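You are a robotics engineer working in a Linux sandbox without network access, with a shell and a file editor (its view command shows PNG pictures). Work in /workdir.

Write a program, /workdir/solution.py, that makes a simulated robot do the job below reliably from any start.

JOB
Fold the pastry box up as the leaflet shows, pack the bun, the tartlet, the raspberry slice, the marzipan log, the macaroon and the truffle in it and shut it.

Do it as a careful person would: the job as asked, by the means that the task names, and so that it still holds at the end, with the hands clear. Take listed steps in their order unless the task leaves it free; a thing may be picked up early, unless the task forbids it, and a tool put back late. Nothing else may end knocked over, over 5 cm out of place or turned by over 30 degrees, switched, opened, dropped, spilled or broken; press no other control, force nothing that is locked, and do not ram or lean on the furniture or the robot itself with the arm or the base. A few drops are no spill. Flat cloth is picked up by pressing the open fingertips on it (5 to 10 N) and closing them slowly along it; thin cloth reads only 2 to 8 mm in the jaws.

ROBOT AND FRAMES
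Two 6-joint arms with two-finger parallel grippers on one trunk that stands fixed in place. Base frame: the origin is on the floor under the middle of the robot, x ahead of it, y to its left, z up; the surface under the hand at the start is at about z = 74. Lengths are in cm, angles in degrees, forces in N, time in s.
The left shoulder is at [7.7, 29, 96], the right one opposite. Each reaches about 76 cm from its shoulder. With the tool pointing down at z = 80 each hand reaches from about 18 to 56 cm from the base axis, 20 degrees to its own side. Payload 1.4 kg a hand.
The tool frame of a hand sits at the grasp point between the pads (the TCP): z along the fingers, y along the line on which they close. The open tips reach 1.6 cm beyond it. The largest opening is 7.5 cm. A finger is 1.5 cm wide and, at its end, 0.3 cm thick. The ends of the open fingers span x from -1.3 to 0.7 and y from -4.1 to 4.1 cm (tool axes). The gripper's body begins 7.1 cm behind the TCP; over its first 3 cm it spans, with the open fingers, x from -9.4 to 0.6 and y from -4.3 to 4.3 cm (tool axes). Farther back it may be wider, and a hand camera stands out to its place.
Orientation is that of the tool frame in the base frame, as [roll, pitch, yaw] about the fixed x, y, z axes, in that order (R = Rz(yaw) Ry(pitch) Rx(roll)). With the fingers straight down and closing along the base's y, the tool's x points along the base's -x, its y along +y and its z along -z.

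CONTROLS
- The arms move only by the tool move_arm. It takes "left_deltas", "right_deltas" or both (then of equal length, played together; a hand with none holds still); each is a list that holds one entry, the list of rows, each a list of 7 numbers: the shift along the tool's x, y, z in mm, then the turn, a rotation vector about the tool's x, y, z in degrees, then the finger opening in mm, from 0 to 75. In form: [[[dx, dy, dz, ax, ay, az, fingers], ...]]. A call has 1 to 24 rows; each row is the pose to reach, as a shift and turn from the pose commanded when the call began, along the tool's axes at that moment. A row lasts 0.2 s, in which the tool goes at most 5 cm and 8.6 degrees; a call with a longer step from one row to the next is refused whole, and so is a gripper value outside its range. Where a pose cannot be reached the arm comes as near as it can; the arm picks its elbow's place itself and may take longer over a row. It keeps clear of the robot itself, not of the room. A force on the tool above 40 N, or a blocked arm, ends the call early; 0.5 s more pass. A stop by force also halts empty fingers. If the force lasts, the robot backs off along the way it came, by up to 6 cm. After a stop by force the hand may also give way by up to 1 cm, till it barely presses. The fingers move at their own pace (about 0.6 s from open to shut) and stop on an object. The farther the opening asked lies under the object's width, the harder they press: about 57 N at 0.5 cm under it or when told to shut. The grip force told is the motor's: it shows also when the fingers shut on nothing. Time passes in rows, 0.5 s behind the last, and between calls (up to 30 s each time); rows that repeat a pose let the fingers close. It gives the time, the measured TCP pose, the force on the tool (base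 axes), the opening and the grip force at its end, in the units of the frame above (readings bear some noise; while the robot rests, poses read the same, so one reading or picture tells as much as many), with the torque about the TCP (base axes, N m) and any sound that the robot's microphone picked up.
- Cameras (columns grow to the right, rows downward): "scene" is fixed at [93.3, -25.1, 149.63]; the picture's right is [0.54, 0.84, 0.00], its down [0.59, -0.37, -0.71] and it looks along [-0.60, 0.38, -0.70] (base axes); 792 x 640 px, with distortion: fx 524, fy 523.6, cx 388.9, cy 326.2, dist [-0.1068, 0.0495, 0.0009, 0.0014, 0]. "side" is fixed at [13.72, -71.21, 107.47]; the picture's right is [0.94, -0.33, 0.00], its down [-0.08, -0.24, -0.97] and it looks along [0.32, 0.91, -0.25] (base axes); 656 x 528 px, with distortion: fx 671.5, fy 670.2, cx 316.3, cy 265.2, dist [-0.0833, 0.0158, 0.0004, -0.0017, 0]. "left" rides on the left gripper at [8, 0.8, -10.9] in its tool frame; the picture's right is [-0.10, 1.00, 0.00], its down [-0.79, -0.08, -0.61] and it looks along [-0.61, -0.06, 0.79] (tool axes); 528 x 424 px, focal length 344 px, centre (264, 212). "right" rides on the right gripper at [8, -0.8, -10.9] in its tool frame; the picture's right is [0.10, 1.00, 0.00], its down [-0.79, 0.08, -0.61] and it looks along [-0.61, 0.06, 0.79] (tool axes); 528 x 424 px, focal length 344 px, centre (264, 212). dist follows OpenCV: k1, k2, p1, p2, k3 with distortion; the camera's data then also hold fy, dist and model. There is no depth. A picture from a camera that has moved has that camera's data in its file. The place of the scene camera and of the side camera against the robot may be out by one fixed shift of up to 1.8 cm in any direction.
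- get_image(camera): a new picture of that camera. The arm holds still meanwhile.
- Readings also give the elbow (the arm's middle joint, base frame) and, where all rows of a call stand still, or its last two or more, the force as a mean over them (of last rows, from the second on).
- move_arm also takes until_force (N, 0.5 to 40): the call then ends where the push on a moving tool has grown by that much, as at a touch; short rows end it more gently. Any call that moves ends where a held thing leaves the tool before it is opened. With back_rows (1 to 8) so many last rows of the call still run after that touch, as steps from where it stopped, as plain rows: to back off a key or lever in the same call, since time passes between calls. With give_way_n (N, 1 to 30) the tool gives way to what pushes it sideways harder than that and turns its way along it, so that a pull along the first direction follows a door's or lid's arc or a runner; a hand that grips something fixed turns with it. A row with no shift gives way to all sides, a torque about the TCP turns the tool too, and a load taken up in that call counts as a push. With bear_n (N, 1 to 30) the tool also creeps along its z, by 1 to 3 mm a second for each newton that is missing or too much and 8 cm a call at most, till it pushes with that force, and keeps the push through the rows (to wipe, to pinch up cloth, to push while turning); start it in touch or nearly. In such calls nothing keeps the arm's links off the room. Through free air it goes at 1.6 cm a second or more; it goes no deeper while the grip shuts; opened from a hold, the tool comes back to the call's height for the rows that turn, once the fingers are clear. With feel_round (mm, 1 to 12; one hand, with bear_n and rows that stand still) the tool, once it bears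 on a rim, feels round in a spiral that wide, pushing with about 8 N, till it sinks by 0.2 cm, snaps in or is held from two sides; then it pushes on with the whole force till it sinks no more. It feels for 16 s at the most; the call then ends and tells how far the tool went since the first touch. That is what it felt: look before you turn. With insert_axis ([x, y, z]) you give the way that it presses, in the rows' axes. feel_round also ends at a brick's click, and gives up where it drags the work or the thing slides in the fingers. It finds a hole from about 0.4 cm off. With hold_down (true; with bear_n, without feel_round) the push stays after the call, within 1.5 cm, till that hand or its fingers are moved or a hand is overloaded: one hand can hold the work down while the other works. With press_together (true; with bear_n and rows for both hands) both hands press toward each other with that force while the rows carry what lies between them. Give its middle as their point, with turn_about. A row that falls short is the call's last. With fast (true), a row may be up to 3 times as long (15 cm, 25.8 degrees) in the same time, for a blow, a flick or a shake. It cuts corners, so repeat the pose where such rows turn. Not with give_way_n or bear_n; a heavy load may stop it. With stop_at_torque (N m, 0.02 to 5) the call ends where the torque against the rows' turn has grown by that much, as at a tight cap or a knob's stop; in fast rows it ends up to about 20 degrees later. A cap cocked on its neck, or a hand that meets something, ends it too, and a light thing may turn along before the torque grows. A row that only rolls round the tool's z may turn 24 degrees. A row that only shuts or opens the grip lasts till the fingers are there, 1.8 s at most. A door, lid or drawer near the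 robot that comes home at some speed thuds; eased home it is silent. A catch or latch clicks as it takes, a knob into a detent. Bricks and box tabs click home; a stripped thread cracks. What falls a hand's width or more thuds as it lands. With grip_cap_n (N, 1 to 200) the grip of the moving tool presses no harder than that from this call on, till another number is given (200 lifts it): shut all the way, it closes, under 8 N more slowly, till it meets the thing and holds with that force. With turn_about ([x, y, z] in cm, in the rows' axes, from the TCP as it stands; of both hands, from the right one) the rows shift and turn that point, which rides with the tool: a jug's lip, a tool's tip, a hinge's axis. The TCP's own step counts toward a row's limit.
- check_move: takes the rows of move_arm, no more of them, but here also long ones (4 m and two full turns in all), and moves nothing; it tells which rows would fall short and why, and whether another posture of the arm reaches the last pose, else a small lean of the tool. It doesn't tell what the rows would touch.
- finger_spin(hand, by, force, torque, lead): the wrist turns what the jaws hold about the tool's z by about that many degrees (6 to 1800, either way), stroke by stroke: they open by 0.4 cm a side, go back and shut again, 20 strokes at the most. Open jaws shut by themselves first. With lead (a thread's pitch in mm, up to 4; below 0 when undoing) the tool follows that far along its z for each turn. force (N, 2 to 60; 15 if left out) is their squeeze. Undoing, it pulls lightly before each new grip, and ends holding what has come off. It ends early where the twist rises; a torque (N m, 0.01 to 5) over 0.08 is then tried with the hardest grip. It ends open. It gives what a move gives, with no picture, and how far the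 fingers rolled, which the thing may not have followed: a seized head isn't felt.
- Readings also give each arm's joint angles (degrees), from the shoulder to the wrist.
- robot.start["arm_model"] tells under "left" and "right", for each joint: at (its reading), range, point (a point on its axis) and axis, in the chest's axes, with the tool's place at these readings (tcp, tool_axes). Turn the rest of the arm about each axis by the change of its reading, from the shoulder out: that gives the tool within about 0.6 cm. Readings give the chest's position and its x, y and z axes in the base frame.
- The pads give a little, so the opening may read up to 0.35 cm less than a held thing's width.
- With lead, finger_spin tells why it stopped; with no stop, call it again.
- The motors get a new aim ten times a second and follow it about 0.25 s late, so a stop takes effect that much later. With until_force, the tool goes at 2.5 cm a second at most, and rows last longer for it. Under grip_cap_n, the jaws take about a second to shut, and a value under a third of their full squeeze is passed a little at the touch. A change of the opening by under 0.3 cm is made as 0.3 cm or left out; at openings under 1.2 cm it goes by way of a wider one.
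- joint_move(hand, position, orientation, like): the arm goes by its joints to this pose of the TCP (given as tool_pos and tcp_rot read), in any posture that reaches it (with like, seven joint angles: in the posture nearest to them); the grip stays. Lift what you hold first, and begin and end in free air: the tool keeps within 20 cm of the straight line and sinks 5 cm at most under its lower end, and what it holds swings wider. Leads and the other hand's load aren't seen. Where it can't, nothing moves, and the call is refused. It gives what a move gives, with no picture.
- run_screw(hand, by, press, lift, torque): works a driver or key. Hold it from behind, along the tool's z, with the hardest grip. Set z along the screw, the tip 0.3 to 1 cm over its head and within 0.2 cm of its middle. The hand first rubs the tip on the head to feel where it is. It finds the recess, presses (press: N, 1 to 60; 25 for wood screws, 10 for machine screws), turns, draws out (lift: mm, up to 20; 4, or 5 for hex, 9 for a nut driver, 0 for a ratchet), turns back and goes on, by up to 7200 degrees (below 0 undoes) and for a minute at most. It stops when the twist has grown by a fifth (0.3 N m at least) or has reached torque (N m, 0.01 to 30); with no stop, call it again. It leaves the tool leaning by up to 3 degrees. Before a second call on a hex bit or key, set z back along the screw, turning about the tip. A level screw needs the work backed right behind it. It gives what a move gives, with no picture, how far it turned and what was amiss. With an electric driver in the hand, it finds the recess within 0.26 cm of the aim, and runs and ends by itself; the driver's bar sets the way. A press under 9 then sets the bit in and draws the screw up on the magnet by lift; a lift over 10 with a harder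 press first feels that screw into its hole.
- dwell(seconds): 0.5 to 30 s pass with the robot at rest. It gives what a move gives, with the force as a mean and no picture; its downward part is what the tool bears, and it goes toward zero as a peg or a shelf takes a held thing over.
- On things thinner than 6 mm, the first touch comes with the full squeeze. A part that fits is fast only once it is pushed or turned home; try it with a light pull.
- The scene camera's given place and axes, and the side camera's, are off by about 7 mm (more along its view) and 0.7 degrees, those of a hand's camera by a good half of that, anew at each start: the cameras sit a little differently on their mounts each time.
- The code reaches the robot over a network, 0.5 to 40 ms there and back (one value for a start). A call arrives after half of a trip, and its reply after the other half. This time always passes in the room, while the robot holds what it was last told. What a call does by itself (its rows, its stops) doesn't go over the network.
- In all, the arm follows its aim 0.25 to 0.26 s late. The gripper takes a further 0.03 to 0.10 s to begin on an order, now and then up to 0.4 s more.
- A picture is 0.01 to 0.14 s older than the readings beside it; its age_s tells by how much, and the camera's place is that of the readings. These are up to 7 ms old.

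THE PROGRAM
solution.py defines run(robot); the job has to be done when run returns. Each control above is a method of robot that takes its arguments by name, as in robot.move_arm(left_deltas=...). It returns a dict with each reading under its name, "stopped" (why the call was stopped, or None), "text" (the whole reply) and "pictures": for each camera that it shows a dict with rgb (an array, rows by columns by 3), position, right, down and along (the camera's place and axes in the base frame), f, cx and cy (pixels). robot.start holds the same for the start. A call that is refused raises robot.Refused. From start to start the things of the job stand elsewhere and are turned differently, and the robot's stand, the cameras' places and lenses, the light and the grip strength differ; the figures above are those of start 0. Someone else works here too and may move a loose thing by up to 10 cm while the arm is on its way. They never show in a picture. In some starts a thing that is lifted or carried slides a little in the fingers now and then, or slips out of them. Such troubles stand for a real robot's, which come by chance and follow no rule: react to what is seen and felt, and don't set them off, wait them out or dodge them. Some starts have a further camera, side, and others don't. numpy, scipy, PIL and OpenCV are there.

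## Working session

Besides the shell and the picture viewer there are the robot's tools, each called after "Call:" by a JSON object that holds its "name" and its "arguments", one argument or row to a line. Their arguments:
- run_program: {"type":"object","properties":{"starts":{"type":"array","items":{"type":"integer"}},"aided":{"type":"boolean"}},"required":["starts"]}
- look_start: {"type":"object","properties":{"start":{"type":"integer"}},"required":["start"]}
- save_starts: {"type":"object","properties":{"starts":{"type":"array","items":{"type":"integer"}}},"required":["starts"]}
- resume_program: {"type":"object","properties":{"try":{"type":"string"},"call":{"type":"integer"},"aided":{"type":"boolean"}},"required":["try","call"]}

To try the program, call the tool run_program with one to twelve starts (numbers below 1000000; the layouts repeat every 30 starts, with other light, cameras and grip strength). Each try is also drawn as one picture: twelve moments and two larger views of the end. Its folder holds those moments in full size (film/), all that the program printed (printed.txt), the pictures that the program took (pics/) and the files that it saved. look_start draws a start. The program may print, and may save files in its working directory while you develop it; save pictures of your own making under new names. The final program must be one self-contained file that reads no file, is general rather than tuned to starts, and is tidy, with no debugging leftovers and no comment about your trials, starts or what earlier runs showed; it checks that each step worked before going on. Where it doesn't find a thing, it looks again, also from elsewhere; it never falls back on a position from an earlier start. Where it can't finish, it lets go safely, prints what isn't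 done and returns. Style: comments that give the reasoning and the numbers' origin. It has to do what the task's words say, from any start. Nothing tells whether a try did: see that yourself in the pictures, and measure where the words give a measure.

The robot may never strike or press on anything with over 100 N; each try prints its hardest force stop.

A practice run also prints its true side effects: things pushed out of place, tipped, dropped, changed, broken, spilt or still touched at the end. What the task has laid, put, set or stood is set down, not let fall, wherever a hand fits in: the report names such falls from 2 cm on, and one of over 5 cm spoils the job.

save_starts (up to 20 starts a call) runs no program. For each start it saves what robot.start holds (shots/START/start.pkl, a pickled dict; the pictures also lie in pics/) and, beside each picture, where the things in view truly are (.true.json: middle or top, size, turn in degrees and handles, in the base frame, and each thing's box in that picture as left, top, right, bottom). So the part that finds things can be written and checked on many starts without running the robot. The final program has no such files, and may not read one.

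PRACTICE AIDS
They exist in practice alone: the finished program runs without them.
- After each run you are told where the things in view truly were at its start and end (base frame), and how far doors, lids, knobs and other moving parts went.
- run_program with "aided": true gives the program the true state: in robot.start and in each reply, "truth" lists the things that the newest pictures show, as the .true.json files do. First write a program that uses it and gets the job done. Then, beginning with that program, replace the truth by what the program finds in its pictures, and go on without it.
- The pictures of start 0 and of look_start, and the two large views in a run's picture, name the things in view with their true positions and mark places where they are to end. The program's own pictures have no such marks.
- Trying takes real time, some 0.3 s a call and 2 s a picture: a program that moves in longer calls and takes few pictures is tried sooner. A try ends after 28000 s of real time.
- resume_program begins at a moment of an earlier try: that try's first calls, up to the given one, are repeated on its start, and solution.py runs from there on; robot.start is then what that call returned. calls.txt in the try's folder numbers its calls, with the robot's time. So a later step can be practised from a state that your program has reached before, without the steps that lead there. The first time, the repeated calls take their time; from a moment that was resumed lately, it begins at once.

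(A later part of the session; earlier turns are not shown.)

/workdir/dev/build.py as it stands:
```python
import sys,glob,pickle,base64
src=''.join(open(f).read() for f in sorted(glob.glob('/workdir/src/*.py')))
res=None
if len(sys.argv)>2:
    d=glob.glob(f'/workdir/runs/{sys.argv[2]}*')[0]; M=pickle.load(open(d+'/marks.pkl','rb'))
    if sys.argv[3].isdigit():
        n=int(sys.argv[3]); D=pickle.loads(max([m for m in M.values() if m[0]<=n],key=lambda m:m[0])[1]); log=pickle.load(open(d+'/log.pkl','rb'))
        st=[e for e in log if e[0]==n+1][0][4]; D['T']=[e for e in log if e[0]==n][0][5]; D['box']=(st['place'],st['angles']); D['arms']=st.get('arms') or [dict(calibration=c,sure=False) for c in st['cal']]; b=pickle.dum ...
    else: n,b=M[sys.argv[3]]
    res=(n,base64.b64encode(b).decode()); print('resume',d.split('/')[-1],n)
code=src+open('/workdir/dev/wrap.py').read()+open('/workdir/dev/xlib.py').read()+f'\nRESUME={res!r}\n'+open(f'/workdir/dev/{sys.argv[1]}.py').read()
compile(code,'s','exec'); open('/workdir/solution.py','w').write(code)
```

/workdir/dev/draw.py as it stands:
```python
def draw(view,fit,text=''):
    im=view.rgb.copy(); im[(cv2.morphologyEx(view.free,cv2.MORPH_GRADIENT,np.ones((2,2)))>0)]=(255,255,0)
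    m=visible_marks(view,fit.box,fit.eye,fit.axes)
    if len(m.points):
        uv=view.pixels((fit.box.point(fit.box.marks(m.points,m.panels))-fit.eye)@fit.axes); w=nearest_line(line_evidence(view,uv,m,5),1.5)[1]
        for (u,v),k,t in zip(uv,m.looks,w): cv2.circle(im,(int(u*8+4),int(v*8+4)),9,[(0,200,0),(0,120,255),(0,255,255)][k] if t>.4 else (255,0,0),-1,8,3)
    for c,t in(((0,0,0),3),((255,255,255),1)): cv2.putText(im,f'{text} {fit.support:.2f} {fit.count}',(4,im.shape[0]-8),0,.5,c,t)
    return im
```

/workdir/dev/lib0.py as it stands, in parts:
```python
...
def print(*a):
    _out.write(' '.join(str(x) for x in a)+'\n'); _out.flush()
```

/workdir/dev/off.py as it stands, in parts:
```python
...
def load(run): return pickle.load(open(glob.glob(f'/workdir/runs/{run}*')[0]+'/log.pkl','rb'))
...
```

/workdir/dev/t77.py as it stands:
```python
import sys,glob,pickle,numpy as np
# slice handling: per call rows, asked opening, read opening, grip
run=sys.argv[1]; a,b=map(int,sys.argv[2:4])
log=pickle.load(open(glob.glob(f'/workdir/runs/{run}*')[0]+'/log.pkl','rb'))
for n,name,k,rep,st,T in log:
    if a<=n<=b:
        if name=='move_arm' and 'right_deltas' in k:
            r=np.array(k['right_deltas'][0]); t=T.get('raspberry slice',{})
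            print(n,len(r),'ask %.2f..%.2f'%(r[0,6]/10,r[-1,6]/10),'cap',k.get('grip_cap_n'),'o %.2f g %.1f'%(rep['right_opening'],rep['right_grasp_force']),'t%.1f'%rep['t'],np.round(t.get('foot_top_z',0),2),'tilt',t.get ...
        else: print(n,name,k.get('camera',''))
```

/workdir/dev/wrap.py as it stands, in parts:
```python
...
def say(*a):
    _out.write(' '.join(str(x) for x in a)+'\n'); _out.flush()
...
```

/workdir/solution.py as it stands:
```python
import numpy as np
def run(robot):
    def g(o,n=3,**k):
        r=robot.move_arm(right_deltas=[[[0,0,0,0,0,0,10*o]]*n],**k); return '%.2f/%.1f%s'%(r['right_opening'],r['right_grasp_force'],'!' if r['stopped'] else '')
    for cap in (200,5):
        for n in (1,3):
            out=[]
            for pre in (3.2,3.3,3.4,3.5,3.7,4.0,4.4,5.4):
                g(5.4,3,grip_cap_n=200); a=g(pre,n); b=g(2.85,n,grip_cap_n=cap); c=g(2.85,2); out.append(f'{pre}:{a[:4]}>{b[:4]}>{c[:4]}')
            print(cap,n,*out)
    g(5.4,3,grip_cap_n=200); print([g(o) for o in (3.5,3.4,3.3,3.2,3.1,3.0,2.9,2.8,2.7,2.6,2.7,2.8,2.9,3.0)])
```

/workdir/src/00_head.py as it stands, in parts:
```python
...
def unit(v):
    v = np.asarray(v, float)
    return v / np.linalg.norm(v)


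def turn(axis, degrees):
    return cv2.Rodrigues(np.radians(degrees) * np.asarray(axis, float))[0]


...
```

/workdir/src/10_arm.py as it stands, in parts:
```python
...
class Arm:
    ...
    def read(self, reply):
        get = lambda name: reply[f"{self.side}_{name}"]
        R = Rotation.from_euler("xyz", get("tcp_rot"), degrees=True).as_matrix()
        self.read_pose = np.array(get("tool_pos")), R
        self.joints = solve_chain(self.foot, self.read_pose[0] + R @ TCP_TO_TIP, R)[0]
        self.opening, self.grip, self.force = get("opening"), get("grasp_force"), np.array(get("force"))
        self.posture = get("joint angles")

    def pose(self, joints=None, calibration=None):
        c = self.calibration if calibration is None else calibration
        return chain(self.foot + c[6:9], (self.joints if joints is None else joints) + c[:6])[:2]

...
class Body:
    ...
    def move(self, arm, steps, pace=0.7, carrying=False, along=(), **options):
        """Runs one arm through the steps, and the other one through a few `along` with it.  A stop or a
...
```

```bash
cd /workdir; cat runs/118*/out.txt | cut -c1-160
```

```text
   NOTE 701 stopped in row 1 (right hand): the held thing left the tool; the commanded pose is now the measured one
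>> X h0 cap2 3.02/1.7 2.96/2.9! 2.94/1.9 t0 2.94/1.7 2.94/2.0
>> X h0 cap2 2.89/1.9 2.89/2.2 2.89/2.0 t0 2.89/1.6 2.89/1.1
   NOTE 714 stopped in row 3 (right hand): the held thing left the tool; the commanded pose is now the measured one
   NOTE 715 stopped in row 5 (right hand): the held thing left the tool; the commanded pose is now the measured one
>> X h0 cap2 3.12/2.5 3.12/1.1 2.94/1.5! t0 2.83/0.1! 2.55/1.6
>> X h0 cap2 2.39/2.5 2.42/2.8 2.39/1.8 t0 2.39/2.4 2.39/1.6
>> X h0 cap2 2.42/1.8 2.42/1.7 2.42/1.7 t1 2.42/1.7 2.42/1.9
>> X h0.4 cap2 2.44/1.6 2.44/1.3 2.44/1.7 t1 2.44/1.9 2.44/0.6
>> X h0.4 cap2 2.39/2.1 2.39/1.9 2.39/2.4 t1 2.39/2.4 2.39/2.0
>> X h0.4 cap2 2.52/1.3 2.55/2.7 2.55/2.3 t1 2.55/2.3 2.55/2.7
>> X h0.4 cap2 2.47/1.5 2.47/2.3 2.47/2.6 t1 2.47/2.2 2.47/3.2
>> X h0.4 cap2 2.42/2.1 2.42/2.5 2.42/2.0 t1 2.42/2.3 2.42/1.5
>> X pos n1 3.41/0.1 2.81/0.0 2.81/0.1 2.81/0.1 t0 2.81/0.1 2.81/0.1
>> X pos n3 3.41/0.1 2.81/0.2 2.81/0.0 2.81/0.1 t0 2.81/0.1 2.81/0.0
>> X pos n1 3.41/0.1 2.81/0.1 2.81/0.1 2.81/0.1 t0 2.81/0.0 2.81/0.1
>> X pos n3 3.41/0.0 2.81/0.1 2.81/0.1 2.81/0.0 t0 2.81/0.1 2.81/0.1
>> X pos2 n1 3.12/0.0 2.81/0.2 2.81/0.2 2.81/0.1 t0 2.81/0.0 2.81/0.1
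>> X pos2 n3 3.12/0.0 2.81/0.1 2.81/0.1 2.81/0.1 t0 2.81/0.1 2.81/0.1
END 803 1861.9
```

```bash
cd /workdir; python dev/t77.py 118_start4022 699 724; python - <<'E'
exec(open('/workdir/dev/off.py').read())
for run,a,b in (('118_start4022',712,717),('116_start4022',700,706)):
  for n,name,k,rep,st,T in load(run):
    if a<=n<=b and 'right_force' in rep: print(n,rep['right_tool_pos'],rep['right_force'],T['raspberry slice']['centre'],T['raspberry slice']['size'],{k:v for k,v in T['raspberry slice'].items() if k not in('centre','size','name','foot_top_z')})
E
```

```text
699 2 ask 5.44..5.44 cap None o 5.49 g 0.0 t1723.7 [74.8 76.6] tilt 0 
700 1 ask 0.00..0.00 cap 2 o 3.02 g 1.7 t1726.1 [74.8 76.6] tilt 0 
701 4 ask 2.88..2.88 cap None o 2.96 g 2.9 t1726.6 [74.8 76.6] tilt 0 stopped in row 1 (right hand): the held thing left the tool; the comma
702 3 ask 2.82..2.82 cap None o 2.94 g 1.9 t1727.8 [74.8 76.6] tilt 0 
703 5 ask 2.80..2.80 cap None o 2.94 g 1.7 t1729.3 [74.8 76.6] tilt 0 
704 2 ask 2.80..2.80 cap None o 2.94 g 2.0 t1730.2 [74.8 76.6] tilt 0 
705 3 ask 4.60..4.60 cap 200 o 4.63 g 0.1 t1732.0 [74.8 76.6] tilt 0 
706 1 ask 0.00..0.00 cap 2 o 2.89 g 1.9 t1734.0 [74.8 76.6] tilt 0 
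707 4 ask 2.75..2.75 cap None o 2.89 g 2.2 t1735.3 [74.8 76.6] tilt 0 
708 3 ask 2.75..2.75 cap None o 2.89 g 2.0 t1736.5 [74.8 76.6] tilt 0 
709 5 ask 2.75..2.75 cap None o 2.89 g 1.6 t1738.0 [74.8 76.6] tilt 0 
710 2 ask 2.75..2.75 cap None o 2.89 g 1.1 t1739.0 [74.8 76.6] tilt 0 
711 3 ask 4.60..4.60 cap 200 o 4.58 g 0.0 t1740.7 [74.8 76.6] tilt 0 
712 1 ask 0.00..0.00 cap 2 o 3.12 g 2.5 t1742.3 [74.8 76.6] tilt 0 
713 4 ask 2.98..2.98 cap None o 3.12 g 1.1 t1743.6 [74.8 76.6] tilt 0 
714 3 ask 2.98..2.98 cap None o 2.94 g 1.5 t1744.5 [74.8 76.6] tilt 0 stopped in row 3 (right hand): the held thing left the tool; the comma
715 5 ask 2.80..2.80 cap None o 2.83 g 0.1 t1746.7 [74.8 76.6] tilt 0 stopped in row 5 (right hand): the held thing left the tool; the comma
716 2 ask 2.69..2.69 cap None o 2.55 g 1.6 t1747.7 [74.8 76.6] tilt 0 
717 3 ask 4.60..4.60 cap 200 o 4.55 g 0.1 t1749.0 [74.8 76.6] tilt 0 
718 1 ask 0.00..0.00 cap 2 o 2.39 g 2.5 t1751.2 [74.8 76.6] tilt 0 
719 4 ask 2.25..2.25 cap None o 2.42 g 2.8 t1752.5 [76.1 77.9] tilt 1 
720 3 ask 2.28..2.28 cap None o 2.39 g 1.8 t1753.6 [76.1 77.9] tilt 0 
721 5 ask 2.25..2.25 cap None o 2.39 g 2.4 t1755.2 [75.  76.8] tilt 0 
722 2 ask 2.25..2.25 cap None o 2.39 g 1.6 t1756.1 [75.  76.8] tilt 0 
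723 3 ask 4.60..4.60 cap 200 o 4.60 g 0.1 t1757.5 [74.8 76.6] tilt 0 
724 1 ask 0.00..0.00 cap 2 o 2.42 g 1.8 t1759.6 [74.8 76.6] tilt 0 
712 [43.57, -15.69, 76.44] [0.7, 0.9, 1.6] [43.7, -15.2, 75.7] [5.4, 3.2, 1.8] {'yaw': -117.0, 'tilt': 0}
713 [43.51, -15.59, 76.47] [-0.9, -0.5, -0.7] [43.7, -15.2, 75.7] [5.4, 3.2, 1.8] {'yaw': -117.0, 'tilt': 0}
714 [43.39, -15.69, 76.5] [-2.0, -1.3, -0.4] [43.6, -15.2, 75.7] [5.4, 3.2, 1.8] {'yaw': -117.0, 'tilt': 0}
715 [43.78, -15.56, 76.46] [0.3, -0.4, -0.1] [43.9, -15.1, 75.7] [5.4, 3.2, 1.8] {'yaw': -117.0, 'tilt': 0}
716 [43.75, -15.54, 76.47] [-0.4, -0.8, -0.2] [44.0, -15.2, 75.7] [5.4, 3.2, 1.8] {'yaw': -117.0, 'tilt': 0}
717 [43.87, -15.53, 76.46] [0.2, 0.3, 0.4] [44.0, -15.2, 75.7] [5.4, 3.2, 1.8] {'yaw': -117.0, 'tilt': 0}
700 [35.06, 14.15, 82.7] [-7.9, -11.2, -0.6] [35.1, 14.8, 81.3] [5.4, 3.2, 1.8] {'yaw': -89.0, 'tilt': 1}
701 [35.14, 14.09, 82.76] [-0.6, -1.0, -0.1] [35.1, 14.7, 81.2] [5.4, 3.2, 1.8] {'yaw': -89.0, 'tilt': 1}
703 [35.22, 14.33, 76.71] [-3.5, -4.8, 2.8] [35.2, 14.9, 75.2] [5.4, 3.2, 1.8] {'yaw': -89.0, 'tilt': 0}
704 [35.22, 14.36, 76.79] [-0.6, 0.1, -0.4] [35.2, 15.0, 75.2] [5.4, 3.2, 1.8] {'yaw': -89.0, 'tilt': 0}
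705 [35.0, 14.07, 81.75] [4.4, 5.6, -2.2] [35.2, 15.0, 75.2] [5.4, 3.2, 1.8] {'yaw': -89.0, 'tilt': 0}
706 [35.14, 14.13, 82.32] [-1.7, -2.6, 0.3] [35.2, 15.0, 75.2] [5.4, 3.2, 1.8] {'yaw': -89.0, 'tilt': 0}
```

```bash
cd /workdir; for a in "116_start4027 693" "116_start4039 864" "101_start3004 696" "101_start3006 662" "099_start2036 740" "099_start2026 741" "099_start2028 759" "101_start3017 805"; do set -- $a; echo $1; python dev/t77.py $1 $2 $(($2+5)) | grep -v get_im | cut -c1-70 | awk '{printf "%s rows ask %s o%s g%s %s| ", $2,substr($4,1,4),$8,$10,$11} END {print ""}'; done; grep -h "side effects" -r runs/*/printed.txt | head -3; ls runs/100_start3004 runs/115_start4027; grep -n "cap_n\|grip" runs/115_start4027/calls.txt | head -5; sed -n 700,704p runs/115_start4027/calls.txt | cut -c1-200
```

```text
116_start4027
1 rows ask 0.00 o2.94 g1.7 t1653.3| 24 rows ask 2.80 o2.94 g1.5 t1658.8| 24 rows ask 2.80 o2.94 g1.2 t1664.1| 14 rows ask 2.80 o2.94 g1.3 t1667.4| 4 rows ask 2.80 o2.94 g1.3 t1668.8| 7 rows ask 0.00 o2.94 g1.9 t1670.7| 
116_start4039
1 rows ask 0.00 o2.92 g1.5 t2037.3| 22 rows ask 2.78 o2.92 g0.9 t2042.2| 4 rows ask 2.78 o2.92 g1.2 t2043.5| 7 rows ask 0.00 o2.94 g1.8 t2045.5| 7 rows ask 2.80 o2.92 g1.7 t2047.5| 
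101_start3004
1 rows ask 0.00 o2.92 g1.0 t1716.7| 14 rows ask 2.78 o2.92 g1.8 t1720.0| 4 rows ask 2.78 o2.92 g1.4 t1721.3| 7 rows ask 0.00 o2.92 g1.7 t1723.3| 6 rows ask 2.78 o2.92 g2.4 t1725.2| 
101_start3006
1 rows ask 0.00 o2.92 g1.2 t1632.1| 24 rows ask 2.78 o2.92 g1.3 t1637.7| 2 rows ask 2.78 o2.92 g1.9 t1638.6| 7 rows ask 0.00 o2.92 g1.4 t1640.5| 
099_start2036
1 rows ask 0.00 o2.94 g1.5 t1803.7| 18 rows ask 2.80 o2.94 g1.6 t1807.9| 7 rows ask 0.00 o2.94 g1.7 t1809.8| 6 rows ask 2.80 o2.94 g2.7 t1811.8| 4 rows ask 3.70 o3.66 g0.1 t1814.1| 
099_start2026
1 rows ask 0.00 o2.85 g2.4 t1853.9| 23 rows ask 2.71 o2.85 g2.4 t1859.1| 7 rows ask 0.00 o2.85 g2.4 t1861.0| 6 rows ask 2.71 o2.85 g2.3 t1862.9| 4 rows ask 3.70 o3.65 g0.1 t1864.5| 
099_start2028
1 rows ask 0.00 o2.75 g3.9 t1862.5| 24 rows ask 2.61 o2.75 g3.1 t1867.9| 24 rows ask 2.61 o2.75 g3.8 t1873.2| 14 rows ask 2.61 o2.75 g3.3 t1876.5| 6 rows ask 2.61 o2.75 g3.3 t1878.3| 
101_start3017
1 rows ask 0.00 o2.81 g4.7 t1978.8| 24 rows ask 2.67 o2.76 g3.1 t1984.1| 18 rows ask 2.67 o2.76 g3.2 t1988.3| 6 rows ask 2.62 o2.76 g3.3 t1990.2| 4 rows ask 3.70 o3.66 g0.0 t1991.7| 
runs/100_start3004:
calls.txt
film
film.png
pics
printed.txt
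solution.py

runs/115_start4027:
calls.txt
film
film.png
pics
printed.txt
solution.py
700 1720.0 s move_arm
701 1720.9 s move_arm
702 1722.2 s move_arm
703 1724.7 s move_arm
704 1730.1 s move_arm
```

```bash
cd /workdir; cat > dev/x16.py <<'E'
def main(job):
    r=job.robot; arm=job.right; r.verbose=False; up=arm.read_pose[1].T@UP
    def g(o,h=0,n=1,**k):
        rep=r.move_arm(right_deltas=[[[*(10*h*up*(i+1)/n),0,0,0,10*o] for i in range(n)]],**k); arm.read(rep)
        return '%.2f/%.1f%s'%(arm.opening,arm.grip,'!' if rep['stopped'] else '')
    rng=np.random.default_rng(1); out=[]
    for i in range(70):
        g(rng.uniform(4.6,5.6),0,2,grip_cap_n=200); a=g(0,grip_cap_n=2); arm.read(r.dwell(seconds=0.6)); out.append(a+'>%.2f/%.1f'%(arm.opening,arm.grip))
        if arm.opening<2.55 and arm.grip<4: break
    say('>> X',*out); g(5.4,0,2,grip_cap_n=200)
E
python dev/build.py x16 116_start4022 698
```

```text
resume 116_start4022 698
```

Call:
{"name": "resume_program", "arguments": {
  "try": "116_start4022",
  "call": 698,
  "aided": true
}}

```text
start 4022: the program ran to its end; ended at 2035 s after 211 calls; force stops 0; side effects: none; picture: runs/119_start4022/film.png
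truly, at the start (base frame, cm): pastry box middle [42.6, 13.8, 74.1], turned -84.0 degrees; bun middle [51.2, -19.1, 75.8], turned -117.0 degrees; pastry box inside top [42.8, 13.8, 74.3], turned -84.0 degrees; tartlet middle [46.8, -27.6, 75.6], turned -117.0 degrees; raspberry slice middle [43.6, -15.2, 75.7], turned -117.0 degrees; marzipan log middle [39.2, -23.7, 75.9], turned -117.0 degrees; macaroon middle [36.0, -11.3, 75.9], turned -117.0 degrees; truffle middle [31.7, -19.8, 75.9], turned -117.0 degrees; pastry box right front ear middle [33.2, 1.1, 74.1], turned to -0.0 degrees (shut 90.0, open 0.0); pastry box inner wall middle [26.7, 12.0, 74.1], turned to 0.0 degrees (shut 90.0, open 0.0); pastry box wall top middle [29.4, 12.3, 74.1], turned to -0.0 degrees (shut 90.0, open 0.0); pastry box front wall middle [32.1, 12.6, 74.1], turned to -0.0 degrees (shut 90.0, open 0.0); pastry box right side middle [43.9, 2.3, 74.1], turned to 0.0 degrees (shut 90.0, open 0.0); pastry box left front ear middle [30.6, 24.1, 74.1], turned to -0.0 degrees (shut 90.0, open 0.0); pastry box left side middle [41.3, 25.3, 74.1], turned to 0.0 degrees (shut 90.0, open 0.0); pastry box right back ear middle [54.4, 3.5, 74.1], turned to 0.0 degrees (shut 90.0, open 0.0)
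truly, at the end (base frame, cm): pastry box middle [33.9, 17.7, 74.1], turned 1.0 degrees; tartlet middle [29.9, 14.5, 75.1], turned -27.0 degrees; raspberry slice middle [44.0, -14.6, 75.7], turned -117.0 degrees; marzipan log middle [39.2, -23.7, 75.9], turned -117.0 degrees; macaroon middle [36.1, -11.3, 75.9], turned -117.0 degrees; truffle middle [31.7, -19.8, 75.9], turned -117.0 degrees; pastry board middle [41.4, -19.4, 74.4], turned -117.0 degrees; pastry box lid flap middle [33.5, 37.8, 90.8], turned to 78.4 degrees (shut 90.0, open 0.0); pastry box left lid wing middle [24.9, 32.8, 84.8], turned to 91.7 degrees (shut 90.0, open 0.0); pastry box lid middle [33.6, 34.2, 83.4], turned to 7.4 degrees (shut 90.0, open 0.0); pastry box right lid wing middle [42.2, 33.2, 84.8], turned to 92.5 degrees (shut 90.0, open 0.0); pastry box front wall middle [34.1, 9.5, 76.6], turned to 89.5 degrees (shut 90.0, open 0.0); pastry box wall top middle [34.1, 9.9, 79.0], turned to 81.0 degrees (shut 90.0, open 0.0); pastry box inner wall middle [34.1, 10.3, 76.7], turned to 98.1 degrees (shut 90.0, open 0.0); pastry box left back ear middle [27.3, 25.4, 76.6], turned to 90.0 degrees (shut 90.0, open 0.0); pastry box back wall middle [33.7, 27.6, 75.8], turned to 43.5 degrees (shut 90.0, open 0.0)
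truly, parts that move: pastry box right front ear turns from 90 (shut) to 0 (open) degrees: -0 at the start, -0 to -0 on the way, -0 at the end; pastry box inner wall turns from 90 (shut) to 0 (open) degrees: 0 at the start, 0 to 98.1 on the way, 98.1 at the end; pastry box wall top turns from 90 (shut) to 0 (open) degrees: -0 at the start, -0 to 81 on the way, 81 at the end; pastry box front wall turns from 90 (shut) to 0 (open) degrees: -0 at the start, -0 to 89.5 on the way, 89.5 at the end; pastry box right side turns from 90 (shut) to 0 (open) degrees: 0 at the start, 0 to 0 on the way, 0 at the end; pastry box left front ear turns from 90 (shut) to 0 (open) degrees: -0 at the start, -0 to -0 on the way, -0 at the end; pastry box left side turns from 90 (shut) to 0 (open) degrees: 0 at the start, 0 to 0 on the way, 0 at the end; pastry box right back ear turns from 90 (shut) to 0 (open) degrees: 0 at the start, 0 to 0 on the way, 0 at the end
```

```bash
cd /workdir; cat runs/119*/out.txt | fold -w 200
```

```text
>> X 2.94/1.4>2.94/2.4 3.07/2.7>3.07/1.8 2.94/3.6>2.94/2.6 3.07/1.4>3.07/0.9 2.83/1.9>2.83/2.1 3.17/2.2>3.17/2.4 3.12/2.4>3.12/2.1 2.94/2.2>2.96/2.7 3.09/2.8>3.09/2.6 3.04/2.1>3.04/2.3 2.73/4.3>2.73/3
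.5 2.96/2.9>2.94/1.4 2.73/3.9>2.73/4.1 2.94/0.9>2.94/1.8 3.09/2.4>3.09/2.6 2.94/1.3>2.94/3.0 3.17/1.7>3.17/2.6 3.12/1.9>3.12/2.9 3.07/2.7>3.07/2.4 2.99/1.9>2.99/2.8 3.15/1.6>3.15/1.9 3.07/1.4>3.07/2.1
 2.94/2.7>2.94/3.2 3.07/2.6>3.07/2.0 3.12/2.1>3.12/3.0 3.15/1.8>3.15/2.4 2.99/1.5>2.99/2.8 3.15/2.2>3.15/2.2 3.17/1.5>3.17/1.2 2.94/3.6>2.91/1.3 2.96/2.1>2.99/3.1 2.91/2.1>2.91/2.0 3.07/1.9>3.07/1.7 3
.02/2.8>3.02/2.5 3.07/2.3>3.07/1.9 3.07/1.6>3.09/2.2 3.15/2.2>3.15/2.9 2.99/2.8>2.99/2.5 3.02/2.3>3.04/3.1 3.17/3.0>3.17/2.6 3.12/2.6>3.12/2.3 3.04/2.4>3.07/2.5 2.99/2.9>2.99/2.2 2.63/5.6>2.63/5.5 2.9
4/0.7>2.94/0.8 3.20/1.7>3.20/2.5 2.94/2.8>2.96/3.6 3.17/1.5>3.17/2.3 2.91/1.9>2.91/2.2 2.94/0.9>2.94/2.1 2.73/3.7>2.73/4.1 2.99/3.4>2.99/3.2 3.02/2.6>2.99/1.6 2.94/1.3>2.94/1.7 2.96/2.3>2.96/0.9 3.04/
14.1>2.63/5.7 3.07/2.6>3.07/2.4 3.02/2.3>3.02/2.7 3.07/2.7>3.04/1.7 3.20/1.9>3.20/2.1 3.02/1.8>2.68/4.2 3.02/2.7>3.02/2.2 3.07/3.3>3.04/2.1 2.96/1.5>2.96/1.6 2.99/2.3>2.99/2.1 2.83/2.5>2.81/2.2 2.94/1
.6>2.94/2.0 3.20/2.0>3.20/2.2 3.04/2.4>3.04/1.9 3.07/2.3>3.09/2.6
END 909 2034.8
```

```bash
cd /workdir; cat > dev/x16.py <<'E'
def main(job):
    r=job.robot; arm=job.right; r.verbose=False; up=arm.read_pose[1].T@UP
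    def g(o,h=0,n=1,**k):
        rep=r.move_arm(right_deltas=[[[*(10*h*up*(i+1)/n),0,0,0,10*o] for i in range(n)]],**k); arm.read(rep)
        return '%.2f/%.0f%s'%(arm.opening,arm.grip,'!' if rep['stopped'] else '')
    rng=np.random.default_rng(1); level=0
    for h,cap,first in ((.3,2,0),(.6,2,0),(.3,3,0),(.3,3.5,0),(0,3.5,0),(.3,4,0),(.3,200,2.8)):
        g(5.4,1.5,3,grip_cap_n=200); g(5.4,h-level-1.5,4); level=h; out=[]; z=arm.read_pose[0][2]
        for i in range(16):
            g(rng.uniform(4.6,5.6),0,2,grip_cap_n=200); a=g(first,grip_cap_n=cap); arm.read(r.dwell(seconds=0.6)); out.append(('!' if '!' in a else '')+'%.2f/%.1f'%(arm.opening,arm.grip))
        say('>> X',h,cap,first,'z',z,*sorted(out))
    g(5.4,0,2,grip_cap_n=200)
E
python dev/build.py x16 116_start4022 698
```

```text
resume 116_start4022 698
```

Call:
{"name": "resume_program", "arguments": {
  "try": "116_start4022",
  "call": 698,
  "aided": true
}}

```text
start 4022: the program ran to its end; ended at 2268 s after 351 calls; force stops 0; side effects: gift slice broken; picture: runs/120_start4022/film.png
truly, at the start (base frame, cm): pastry box middle [42.6, 13.8, 74.1], turned -84.0 degrees; bun middle [51.2, -19.1, 75.8], turned -117.0 degrees; pastry box inside top [42.8, 13.8, 74.3], turned -84.0 degrees; tartlet middle [46.8, -27.6, 75.6], turned -117.0 degrees; raspberry slice middle [43.6, -15.2, 75.7], turned -117.0 degrees; marzipan log middle [39.2, -23.7, 75.9], turned -117.0 degrees; macaroon middle [36.0, -11.3, 75.9], turned -117.0 degrees; truffle middle [31.7, -19.8, 75.9], turned -117.0 degrees; pastry box right front ear middle [33.2, 1.1, 74.1], turned to -0.0 degrees (shut 90.0, open 0.0); pastry box inner wall middle [26.7, 12.0, 74.1], turned to 0.0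 degrees (shut 90.0, open 0.0); pastry box wall top middle [29.4, 12.3, 74.1], turned to -0.0 degrees (shut 90.0, open 0.0); pastry box front wall middle [32.1, 12.6, 74.1], turned to -0.0 degrees (shut 90.0, open 0.0); pastry box right side middle [43.9, 2.3, 74.1], turned to 0.0 degrees (shut 90.0, open 0.0); pastry box left front ear middle [30.6, 24.1, 74.1], turned to -0.0 degrees (shut 90.0, open 0.0); pastry box left side middle [41.3, 25.3, 74.1], turned to 0.0 degrees (shut 90.0, open 0.0); pastry box right back ear middle [54.4, 3.5, 74.1], turned to 0.0 degrees (shut 90.0, open 0.0)
truly, at the end (base frame, cm): pastry box middle [33.9, 17.7, 74.1], turned 1.0 degrees; tartlet middle [29.9, 14.5, 75.1], turned -27.0 degrees; raspberry slice middle [44.3, -14.1, 75.7], turned -117.0 degrees; marzipan log middle [39.2, -23.7, 75.9], turned -117.0 degrees; macaroon middle [36.1, -11.3, 75.9], turned -117.0 degrees; truffle middle [31.7, -19.8, 75.9], turned -117.0 degrees; pastry board middle [41.4, -19.4, 74.4], turned -117.0 degrees; pastry box lid flap middle [33.5, 37.8, 90.8], turned to 78.4 degrees (shut 90.0, open 0.0); pastry box left lid wing middle [24.9, 32.8, 84.8], turned to 91.7 degrees (shut 90.0, open 0.0); pastry box lid middle [33.6, 34.2, 83.4], turned to 7.4 degrees (shut 90.0, open 0.0); pastry box right lid wing middle [42.2, 33.2, 84.8], turned to 92.5 degrees (shut 90.0, open 0.0); pastry box front wall middle [34.1, 9.5, 76.6], turned to 89.5 degrees (shut 90.0, open 0.0); pastry box wall top middle [34.1, 9.9, 79.0], turned to 81.0 degrees (shut 90.0, open 0.0); pastry box inner wall middle [34.1, 10.3, 76.7], turned to 98.1 degrees (shut 90.0, open 0.0); pastry box left back ear middle [27.3, 25.4, 76.6], turned to 90.0 degrees (shut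 90.0, open 0.0); pastry box back wall middle [33.7, 27.6, 75.8], turned to 43.5 degrees (shut 90.0, open 0.0)
truly, parts that move: pastry box right front ear turns from 90 (shut) to 0 (open) degrees: -0 at the start, -0 to -0 on the way, -0 at the end; pastry box inner wall turns from 90 (shut) to 0 (open) degrees: 0 at the start, 0 to 98.1 on the way, 98.1 at the end; pastry box wall top turns from 90 (shut) to 0 (open) degrees: -0 at the start, -0 to 81 on the way, 81 at the end; pastry box front wall turns from 90 (shut) to 0 (open) degrees: -0 at the start, -0 to 89.5 on the way, 89.5 at the end; pastry box right side turns from 90 (shut) to 0 (open) degrees: 0 at the start, 0 to 0 on the way, 0 at the end; pastry box left front ear turns from 90 (shut) to 0 (open) degrees: -0 at the start, -0 to -0 on the way, -0 at the end; pastry box left side turns from 90 (shut) to 0 (open) degrees: 0 at the start, 0 to 0 on the way, 0 at the end; pastry box right back ear turns from 90 (shut) to 0 (open) degrees: 0 at the start, 0 to 0 on the way, 0 at the end
```

```bash
cd /workdir; grep -v NOTE runs/120*/out.txt | fold -w 200
```

```text
>> X 0.3 2 0 z 77.04 2.63/5.8 2.65/4.5 2.65/4.7 2.68/4.3 2.68/4.5 2.73/3.1 2.73/4.1 2.83/1.7 2.86/1.6 2.86/2.0 2.94/1.6 2.96/0.9 2.96/1.8 3.02/14.7 3.12/1.6 3.20/2.1
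>> X 0.6 2 0 z 77.39 2.13/15.2 2.21/5.5 2.26/4.1 2.26/4.2 2.26/4.2 2.39/2.5 2.42/1.9 2.42/2.0 2.47/1.4 2.47/1.7 2.47/1.8 2.50/1.3 2.52/1.9 2.68/1.5 2.73/3.6 2.99/1.8
>> X 0.3 3 0 z 77.07 2.03/14.6 2.16/7.1 2.16/7.2 2.18/6.6 2.21/5.6 2.29/2.2 2.31/3.3 2.34/2.0 2.34/2.6 2.37/2.5 2.37/2.7 2.39/2.1 2.39/2.8 2.42/1.7 2.42/2.1 2.42/2.2
>> X 0.3 3.5 0 z 77.09 1.74/16.3 1.79/8.3 1.82/6.8 1.82/7.3 1.85/5.9 1.92/3.7 1.95/3.1 1.98/2.7 2.00/1.9 2.00/2.4 2.00/2.5 2.05/7.6 2.05/7.7 2.13/5.4 2.24/3.1 2.31/2.4
>> X 0 3.5 0 z 76.82 1.46/21.2 1.46/7.9 1.64/3.4 1.66/2.7 1.69/7.2 1.72/7.9 1.74/6.8 1.74/7.2 1.77/5.8 1.77/6.1 1.85/3.2 1.85/3.3 1.85/3.5 1.90/2.6 1.90/2.8 1.90/3.0
>> X 0.3 4 0 z 77.06 1.30/7.5 1.35/7.5 1.38/4.1 1.38/8.4 1.40/3.9 1.40/7.0 1.40/8.8 1.43/3.8 1.43/4.4 1.43/8.6 1.51/4.0 1.51/4.3 1.53/3.7 1.56/4.2 1.56/4.3 1.61/2.9
>> X 0.3 200 2.8 z 77.07 2.81/0.0 2.81/0.0 2.81/0.0 2.81/0.0 2.81/0.0 2.81/0.0 2.81/0.0 2.81/0.0 2.81/0.0 2.81/0.1 2.81/0.1 2.81/0.1 2.81/0.1 2.81/0.1 2.81/0.1 2.81/0.2
END 1049 2267.6
```

```bash
cd /workdir; python - <<'E'
exec(open('/workdir/dev/off.py').read())
L=load('120_start4022'); out=[]
for i,(n,name,k,rep,st,T) in enumerate(L):
    if name=='dwell':
        p=L[i-1][3]; q=L[i-2][3]; out.append('%.2f/%.1f>%.2f/%.1f(%.1f)'%(p['right_opening'],p['right_grasp_force'],rep['right_opening'],rep['right_grasp_force'],p['t']-q['t']))
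for s in range(5): print(*out[16*s:16*s+16]); print()
print(L[5][3]['text'])
E
```

```text
2.94/2.1>2.94/1.6(2.2) 3.07/2.8>3.02/14.7(2.3) 2.86/2.6>2.86/2.0(2.0) 3.20/1.9>3.20/2.1(2.3) 3.02/1.4>2.68/4.5(2.0) 2.83/1.9>2.83/1.7(2.2) 2.96/1.7>2.96/0.9(2.3) 3.12/1.1>3.12/1.6(2.0) 3.04/1.0>2.68/4.3(1.9) 2.63/5.1>2.63/5.8(2.3) 2.86/1.6>2.86/1.6(2.3) 3.09/0.9>2.73/4.1(2.0) 2.83/10.1>2.73/3.1(1.9) 2.94/1.1>2.96/1.8(2.4) 2.68/4.6>2.65/4.5(2.0) 2.99/1.4>2.65/4.7(2.1)

2.99/1.3>2.99/1.8(2.0) 2.76/4.1>2.73/3.6(1.9) 2.63/19.4>2.13/15.2(2.5) 2.39/2.0>2.39/2.5(2.1) 2.29/5.0>2.26/4.2(2.6) 2.68/1.8>2.68/1.5(2.1) 2.42/1.8>2.42/2.0(2.5) 2.47/1.8>2.47/1.8(2.8) 2.50/0.8>2.50/1.3(2.7) 2.52/1.5>2.52/1.9(2.5) 2.26/4.8>2.26/4.1(3.3) 2.47/1.8>2.47/1.4(2.3) 2.26/4.9>2.26/4.2(2.2) 2.47/1.0>2.47/1.7(2.7) 2.42/2.2>2.42/1.9(2.5) 2.18/5.9>2.21/5.5(2.7)

2.37/2.7>2.37/2.7(2.6) 2.34/3.3>2.34/2.6(2.5) 2.24/9.9>2.18/6.6(2.6) 2.42/1.6>2.42/1.7(2.8) 2.26/8.1>2.16/7.1(2.1) 2.42/1.7>2.42/2.2(2.6) 2.39/3.3>2.39/2.8(2.1) 2.24/7.5>2.21/5.6(2.1) 2.31/3.9>2.31/3.3(2.4) 2.37/2.5>2.37/2.5(2.7) 2.16/7.4>2.16/7.2(3.1) 2.42/1.8>2.42/2.1(2.4) 2.39/2.5>2.39/2.1(3.6) 2.42/1.5>2.03/14.6(2.3) 2.34/1.8>2.34/2.0(2.6) 2.29/2.5>2.29/2.2(2.7)

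2.11/11.2>2.05/7.7(2.3) 2.24/2.9>2.24/3.1(3.0) 2.18/6.9>2.13/5.4(2.5) 2.29/2.1>2.31/2.4(2.8) 2.08/5.5>2.05/7.6(2.4) 2.00/12.2>1.74/16.3(3.3) 1.92/3.3>1.92/3.7(2.4) 2.00/2.5>2.00/2.4(2.5) 1.85/7.7>1.82/6.8(3.0) 1.82/9.3>1.79/8.3(3.0) 1.95/3.0>1.95/3.1(3.1) 2.00/2.6>2.00/2.5(2.8) 1.98/2.4>1.98/2.7(2.7) 1.85/8.1>1.82/7.3(2.3) 1.90/10.2>1.85/5.9(3.0) 2.00/1.8>2.00/1.9(2.9)

1.74/11.6>1.72/7.9(3.6) 1.90/2.6>1.90/2.6(2.8) 1.74/8.2>1.74/6.8(2.7) 1.90/2.3>1.90/2.8(3.0) 1.74/7.7>1.74/7.2(2.9) 1.74/9.3>1.69/7.2(3.1) 1.95/10.0>1.77/6.1(2.4) 1.87/4.2>1.85/3.2(2.5) 1.85/3.9>1.85/3.5(2.9) 1.87/4.0>1.85/3.3(2.6) 1.87/9.4>1.77/5.8(2.7) 1.90/2.0>1.90/3.0(2.6) 1.64/12.4>1.46/21.2(3.5) 1.66/2.6>1.66/2.7(3.1) 1.64/3.8>1.64/3.4(3.4) 1.59/1.0>1.46/7.9(3.7)

t: 1730.7
left_tool_pos: [25.56, 45.49, 97.62]
left_tcp_rot: [-176.5, -0.1, -138.4]
left_force: [0.4, 0.0, -0.2]
left_mean force: [0.38, 0.45, 0.25]
left_wrist_torque: [-0.05, -0.01, -0.01]
left_opening: 0.0
left_grasp_force: 45.3
left_joint angles: [-40.9, 4.7, 0.0, 100.7, 74.7, 86.5, 0.8]
left_elbow: [9.1, 32.71, 122.3]
right_tool_pos: [43.52, -15.74, 76.88]
right_tcp_rot: [179.3, 22.9, -116.3]
right_force: [1.2, 0.1, -0.2]
right_mean force: [1.63, 0.67, -0.11]
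right_wrist_torque: [-0.03, 0.01, 0.01]
right_opening: 5.54
right_grasp_force: 0.1
right_joint angles: [18.1, 35.6, 0.0, 108.9, 19.5, 73.4, -43.3]
right_elbow: [22.52, -24.6, 117.5]
right joints allow a turn about the tool's z of: [170.0, -70.0]
chest position: [0.0, -0.01, 96.0]
chest axes: [[1.0, 0.0, 0.0], [0.0, 1.0, 0.0], [0.0, 0.0, 1.0]]
```

```bash
cd /workdir; cat > dev/x16.py <<'E'
def main(job):
    r=job.robot; arm=job.right; r.verbose=False; up=arm.read_pose[1].T@UP
    def g(os,h=0,**k):
        n=len(os); rep=r.move_arm(right_deltas=[[[*(10*h*up*(i+1)/n),0,0,0,10*o] for i,o in enumerate(os)]],**k); arm.read(rep)
        return '%.2f/%.1f%s'%(arm.opening,arm.grip,'!' if rep['stopped'] else '')
    rng=np.random.default_rng(1); level=0
    for h,os in ((0,[3.2]*3+[2.9]*3),(0,[3.1]*3+[2.8]*3),(.4,[3.1]*3+[2.8]*3),(.4,[2.9]*3),(.4,[3.0]*3+[2.7]*3),(.4,[2.8]*3),(.4,[2.7]*3),(.4,[2.6]*3)):
        if h!=level: g([5.4]*3,1.5,grip_cap_n=200); g([5.4]*4,h-level-1.5); level=h
        out=[]; z=arm.read_pose[0][2]
        for i in range(14):
            g([rng.uniform(4.6,5.6)]*2,grip_cap_n=200); out.append(g(os))
        say('>> X',h,os[0],os[-1],'z',z,*out)
        if arm.grip<.4 and '!' not in out[-1]: break
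    g([5.4]*2)
E
python dev/build.py x16 116_start4022 698
```

```text
resume 116_start4022 698
```

Call:
{"name": "resume_program", "arguments": {
  "try": "116_start4022",
  "call": 698,
  "aided": true
}}

```text
start 4022: the program ran to its end; ended at 1768 s after 29 calls; force stops 0; side effects: gift slice broken; picture: runs/121_start4022/film.png
truly, at the start (base frame, cm): pastry box middle [42.6, 13.8, 74.1], turned -84.0 degrees; bun middle [51.2, -19.1, 75.8], turned -117.0 degrees; pastry box inside top [42.8, 13.8, 74.3], turned -84.0 degrees; tartlet middle [46.8, -27.6, 75.6], turned -117.0 degrees; raspberry slice middle [43.6, -15.2, 75.7], turned -117.0 degrees; marzipan log middle [39.2, -23.7, 75.9], turned -117.0 degrees; macaroon middle [36.0, -11.3, 75.9], turned -117.0 degrees; truffle middle [31.7, -19.8, 75.9], turned -117.0 degrees; pastry box right front ear middle [33.2, 1.1, 74.1], turned to -0.0 degrees (shut 90.0, open 0.0); pastry box inner wall middle [26.7, 12.0, 74.1], turned to 0.0 degrees (shut 90.0, open 0.0); pastry box wall top middle [29.4, 12.3, 74.1], turned to -0.0 degrees (shut 90.0, open 0.0); pastry box front wall middle [32.1, 12.6, 74.1], turned to -0.0 degrees (shut 90.0, open 0.0); pastry box right side middle [43.9, 2.3, 74.1], turned to 0.0 degrees (shut 90.0, open 0.0); pastry box left front ear middle [30.6, 24.1, 74.1], turned to -0.0 degrees (shut 90.0, open 0.0); pastry box left side middle [41.3, 25.3, 74.1], turned to 0.0 degrees (shut 90.0, open 0.0); pastry box right back ear middle [54.4, 3.5, 74.1], turned to 0.0 degrees (shut 90.0, open 0.0)
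truly, at the end (base frame, cm): pastry box middle [33.9, 17.7, 74.1], turned 1.0 degrees; tartlet middle [29.9, 14.5, 75.1], turned -27.0 degrees; raspberry slice middle [43.7, -15.2, 75.7], turned -117.0 degrees; marzipan log middle [39.2, -23.7, 75.9], turned -117.0 degrees; macaroon middle [36.1, -11.3, 75.9], turned -117.0 degrees; truffle middle [31.7, -19.8, 75.9], turned -117.0 degrees; pastry board middle [41.4, -19.4, 74.4], turned -117.0 degrees; pastry box lid flap middle [33.5, 37.8, 90.8], turned to 78.4 degrees (shut 90.0, open 0.0); pastry box left lid wing middle [24.9, 32.8, 84.8], turned to 91.7 degrees (shut 90.0, open 0.0); pastry box lid middle [33.6, 34.2, 83.4], turned to 7.4 degrees (shut 90.0, open 0.0); pastry box right lid wing middle [42.2, 33.2, 84.8], turned to 92.5 degrees (shut 90.0, open 0.0); pastry box front wall middle [34.1, 9.5, 76.6], turned to 89.5 degrees (shut 90.0, open 0.0); pastry box wall top middle [34.1, 9.9, 79.0], turned to 81.0 degrees (shut 90.0, open 0.0); pastry box inner wall middle [34.1, 10.3, 76.7], turned to 98.1 degrees (shut 90.0, open 0.0); pastry box left back ear middle [27.3, 25.4, 76.6], turned to 90.0 degrees (shut 90.0, open 0.0); pastry box back wall middle [33.7, 27.6, 75.8], turned to 43.5 degrees (shut 90.0, open 0.0)
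truly, parts that move: pastry box right front ear turns from 90 (shut) to 0 (open) degrees: -0 at the start, -0 to -0 on the way, -0 at the end; pastry box inner wall turns from 90 (shut) to 0 (open) degrees: 0 at the start, 0 to 98.1 on the way, 98.1 at the end; pastry box wall top turns from 90 (shut) to 0 (open) degrees: -0 at the start, -0 to 81 on the way, 81 at the end; pastry box front wall turns from 90 (shut) to 0 (open) degrees: -0 at the start, -0 to 89.5 on the way, 89.5 at the end; pastry box right side turns from 90 (shut) to 0 (open) degrees: 0 at the start, 0 to 0 on the way, 0 at the end; pastry box left front ear turns from 90 (shut) to 0 (open) degrees: -0 at the start, -0 to -0 on the way, -0 at the end; pastry box left side turns from 90 (shut) to 0 (open) degrees: 0 at the start, 0 to 0 on the way, 0 at the end; pastry box right back ear turns from 90 (shut) to 0 (open) degrees: 0 at the start, 0 to 0 on the way, 0 at the end
```

```bash
cd /workdir; grep -v NOTE runs/121*/out.txt | fold -w 200; grep NOTE runs/121*/out.txt | head -5 | cut -c1-150
```

```text
>> X 0 3.2 2.9 z 76.83 2.70/7.9 2.91/0.1 2.91/0.1 2.91/0.0 2.91/0.0 2.91/0.0 2.91/0.0 2.91/0.1 2.91/0.1 2.91/0.1 2.91/0.0 2.91/0.1 2.91/0.0 2.91/0.1
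END 727 1768.2
```

```bash
cd /workdir; cat > dev/x16.py <<'E'
def main(job):
    r=job.robot; arm=job.right; r.verbose=False; up=arm.read_pose[1].T@UP
    def g(o,h=0,n=1,**k):
        rep=r.move_arm(right_deltas=[[[*(10*h*up*(i+1)/n),0,0,0,10*o] for i in range(n)]],**k); arm.read(rep)
        return '%.2f/%.1f%s'%(arm.opening,arm.grip,'!' if rep['stopped'] else '')
    rng=np.random.default_rng(1); level=0
    for h,cap in ((0,1),(.4,1),(.7,1),(.4,1.4)):
        g(5.4,1.5,3,grip_cap_n=200); g(5.4,h-level-1.5,4); level=h; out=[]; z=arm.read_pose[0][2]
        for i in range(24):
            g(rng.uniform(4.6,5.6),0,2,grip_cap_n=200); a=g(0,grip_cap_n=cap); o=arm.opening; arm.read(r.dwell(seconds=2)); out.append((a+'>' if abs(o-arm.opening)>.06 else '')+'%.2f/%.1f'%(arm.opening,arm.grip))
        say('>> X',h,cap,'z',z,*out)
    g(5.4,0,2,grip_cap_n=200)
E
python dev/build.py x16 116_start4022 698
```

```text
resume 116_start4022 698
```

Call:
{"name": "resume_program", "arguments": {
  "try": "116_start4022",
  "call": 698,
  "aided": true
}}

```text
start 4022: the program ran to its end; ended at 2293 s after 297 calls; force stops 0; side effects: none; picture: runs/122_start4022/film.png
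truly, at the start (base frame, cm): pastry box middle [42.6, 13.8, 74.1], turned -84.0 degrees; bun middle [51.2, -19.1, 75.8], turned -117.0 degrees; pastry box inside top [42.8, 13.8, 74.3], turned -84.0 degrees; tartlet middle [46.8, -27.6, 75.6], turned -117.0 degrees; raspberry slice middle [43.6, -15.2, 75.7], turned -117.0 degrees; marzipan log middle [39.2, -23.7, 75.9], turned -117.0 degrees; macaroon middle [36.0, -11.3, 75.9], turned -117.0 degrees; truffle middle [31.7, -19.8, 75.9], turned -117.0 degrees; pastry box right front ear middle [33.2, 1.1, 74.1], turned to -0.0 degrees (shut 90.0, open 0.0); pastry box inner wall middle [26.7, 12.0, 74.1], turned to 0.0 degrees (shut 90.0, open 0.0); pastry box wall top middle [29.4, 12.3, 74.1], turned to -0.0 degrees (shut 90.0, open 0.0); pastry box front wall middle [32.1, 12.6, 74.1], turned to -0.0 degrees (shut 90.0, open 0.0); pastry box right side middle [43.9, 2.3, 74.1], turned to 0.0 degrees (shut 90.0, open 0.0); pastry box left front ear middle [30.6, 24.1, 74.1], turned to -0.0 degrees (shut 90.0, open 0.0); pastry box left side middle [41.3, 25.3, 74.1], turned to 0.0 degrees (shut 90.0, open 0.0); pastry box right back ear middle [54.4, 3.5, 74.1], turned to 0.0 degrees (shut 90.0, open 0.0)
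truly, at the end (base frame, cm): pastry box middle [33.9, 17.7, 74.1], turned 1.0 degrees; tartlet middle [29.9, 14.5, 75.1], turned -27.0 degrees; raspberry slice middle [44.2, -14.5, 75.7], turned -117.0 degrees; marzipan log middle [39.2, -23.7, 75.9], turned -117.0 degrees; macaroon middle [36.1, -11.3, 75.9], turned -117.0 degrees; truffle middle [31.7, -19.8, 75.9], turned -117.0 degrees; pastry board middle [41.4, -19.4, 74.4], turned -117.0 degrees; pastry box lid flap middle [33.5, 37.8, 90.8], turned to 78.4 degrees (shut 90.0, open 0.0); pastry box left lid wing middle [24.9, 32.8, 84.8], turned to 91.7 degrees (shut 90.0, open 0.0); pastry box lid middle [33.6, 34.2, 83.4], turned to 7.4 degrees (shut 90.0, open 0.0); pastry box right lid wing middle [42.2, 33.2, 84.8], turned to 92.5 degrees (shut 90.0, open 0.0); pastry box front wall middle [34.1, 9.5, 76.6], turned to 89.5 degrees (shut 90.0, open 0.0); pastry box wall top middle [34.1, 9.9, 79.0], turned to 81.0 degrees (shut 90.0, open 0.0); pastry box inner wall middle [34.1, 10.3, 76.7], turned to 98.1 degrees (shut 90.0, open 0.0); pastry box left back ear middle [27.3, 25.4, 76.6], turned to 90.0 degrees (shut 90.0, open 0.0); pastry box back wall middle [33.7, 27.6, 75.8], turned to 43.5 degrees (shut 90.0, open 0.0)
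truly, parts that move: pastry box right front ear turns from 90 (shut) to 0 (open) degrees: -0 at the start, -0 to -0 on the way, -0 at the end; pastry box inner wall turns from 90 (shut) to 0 (open) degrees: 0 at the start, 0 to 98.1 on the way, 98.1 at the end; pastry box wall top turns from 90 (shut) to 0 (open) degrees: -0 at the start, -0 to 81 on the way, 81 at the end; pastry box front wall turns from 90 (shut) to 0 (open) degrees: -0 at the start, -0 to 89.5 on the way, 89.5 at the end; pastry box right side turns from 90 (shut) to 0 (open) degrees: 0 at the start, 0 to 0 on the way, 0 at the end; pastry box left front ear turns from 90 (shut) to 0 (open) degrees: -0 at the start, -0 to -0 on the way, -0 at the end; pastry box left side turns from 90 (shut) to 0 (open) degrees: 0 at the start, 0 to 0 on the way, 0 at the end; pastry box right back ear turns from 90 (shut) to 0 (open) degrees: 0 at the start, 0 to 0 on the way, 0 at the end
```

```bash
cd /workdir; grep -v NOTE runs/122*/out.txt | fold -w 200; grep NOTE runs/122*/out.txt | head -5 | cut -c1-150
```

```text
>> X 0 1 z 76.76 2.91/1.7 3.04/2.2 3.20/2.0 3.20/0.6 3.04/2.2 3.17/2.5 3.02/3.0 2.94/2.3 2.99/1.2 3.02/1.4 2.94/1.5 3.09/1.3 3.02/0.8 2.94/2.0 3.07/0.8 3.20/1.0 2.94/2.3 3.15/0.5 3.17/1.1 2.99/1.2 3.1
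5/1.3 3.04/0.5 3.17/1.4 3.09/1.2
>> X 0.4 1 z 77.18 2.91/1.3 3.15/2.1 2.99/1.9 3.12/1.7 3.17/1.3 3.07/1.1 2.94/1.7 3.15/0.9 3.07/0.6 2.99/1.1 3.12/1.9 3.04/1.0 3.07/1.0 2.99/1.9 2.94/1.5 2.68/4.6 3.02/1.0 3.04/0.9 3.04/0.7 2.99/2.4 2
.94/2.2 2.94/0.7 2.96/0.9 2.99/0.9
>> X 0.7 1 z 77.46 2.91/1.0 3.04/1.8 3.07/1.4 3.20/1.0 3.02/1.5 2.94/2.1 2.89/1.4 3.09/0.3 3.04/1.7 2.96/1.3 2.99/1.1 3.02/1.7 3.04/1.9 3.07/1.6 3.09/1.5 3.09/0.6>2.70/4.1 2.94/1.1 2.96/1.6 2.99/1.8 2
.83/2.4 3.07/0.9 3.07/1.7 3.20/1.1 3.02/1.0
>> X 0.4 1.4 z 77.12 2.94/1.7 2.89/2.0 3.02/2.0 3.04/0.9 2.86/2.2 2.68/4.4 3.12/1.7>2.73/3.3 2.96/1.8 2.68/4.4 2.94/1.6 2.96/2.4 3.20/1.4 2.94/1.2 3.07/2.0>2.73/4.4 2.94/1.0 2.89/2.1 2.68/4.8 2.99/1.4
 2.94/2.0 3.15/1.0>2.81/3.5 2.83/15.1>2.63/5.7 3.04/1.6 2.96/0.7 3.20/2.2
END 995 2293.0
```

```bash
cd /workdir; cat > dev/x16.py <<'E'
def main(job):
    r=job.robot; arm=job.right; r.verbose=False; tip,R=arm.pose(); S='raspberry slice'; c0=np.array(r.T[S]['centre']); h=unit(-R[:,0]*[1,1,0])
    rng=np.random.default_rng(1)
    for i in range(22):
        c=np.array(r.T[S]['centre']); off=(0,.8,-.8)[i%3]; p=tip+(c-c0)*[1,1,0]+off*h+.15*UP; at=lambda o,up=0,d=0,a=0: Step(p+up*UP+d*np.array([-.3,1,0]),turn(UP,a)@R,o)
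        job.move(arm,[at(5.4,1.2),at(rng.uniform(4.8,5.6))],0.3,grip_cap_n=200); job.move(arm,[at(0)],grip_cap_n=1); out=['%.2f/%.1f'%(arm.opening,arm.grip)]
        if i>=14 and 2.97<arm.opening<3.13: job.move(arm,[at(0)]*2,grip_cap_n=4); out.append('step %.2f/%.1f'%(arm.opening,arm.grip))
        try:
            for steps in ([at(0,3.5),at(0,3.5,8,25),at(0,3.5,0,-25),at(0,3.5,8,25)],[at(0,3.5,0,-25),at(0,3.5),at(0,2)]):
                job.move(arm,steps,0.6,carrying=True,grip_cap_n=1); out.append('%.2f/%.1f t%d h%.1f'%(arm.opening,arm.grip,r.T[S]['tilt'],arm.pose()[0][2]-r.T[S]['centre'][2]))
            job.move(arm,[at(0,0)]*2,0.25,carrying=True); out.append('%.2f/%.1f'%(arm.opening,arm.grip))
        except Trouble as e: out.append(str(e)[:60])
        say('>> X',off,*out); job.move(arm,[Step(*arm.pose(),5.4)]*3,grip_cap_n=200)
        if r.T[S]['tilt']>20 or abs(np.array(r.T[S]['centre'])-c0).max()>4: break
E
python dev/build.py x16 116_start4022 698
```

```text
resume 116_start4022 698
```

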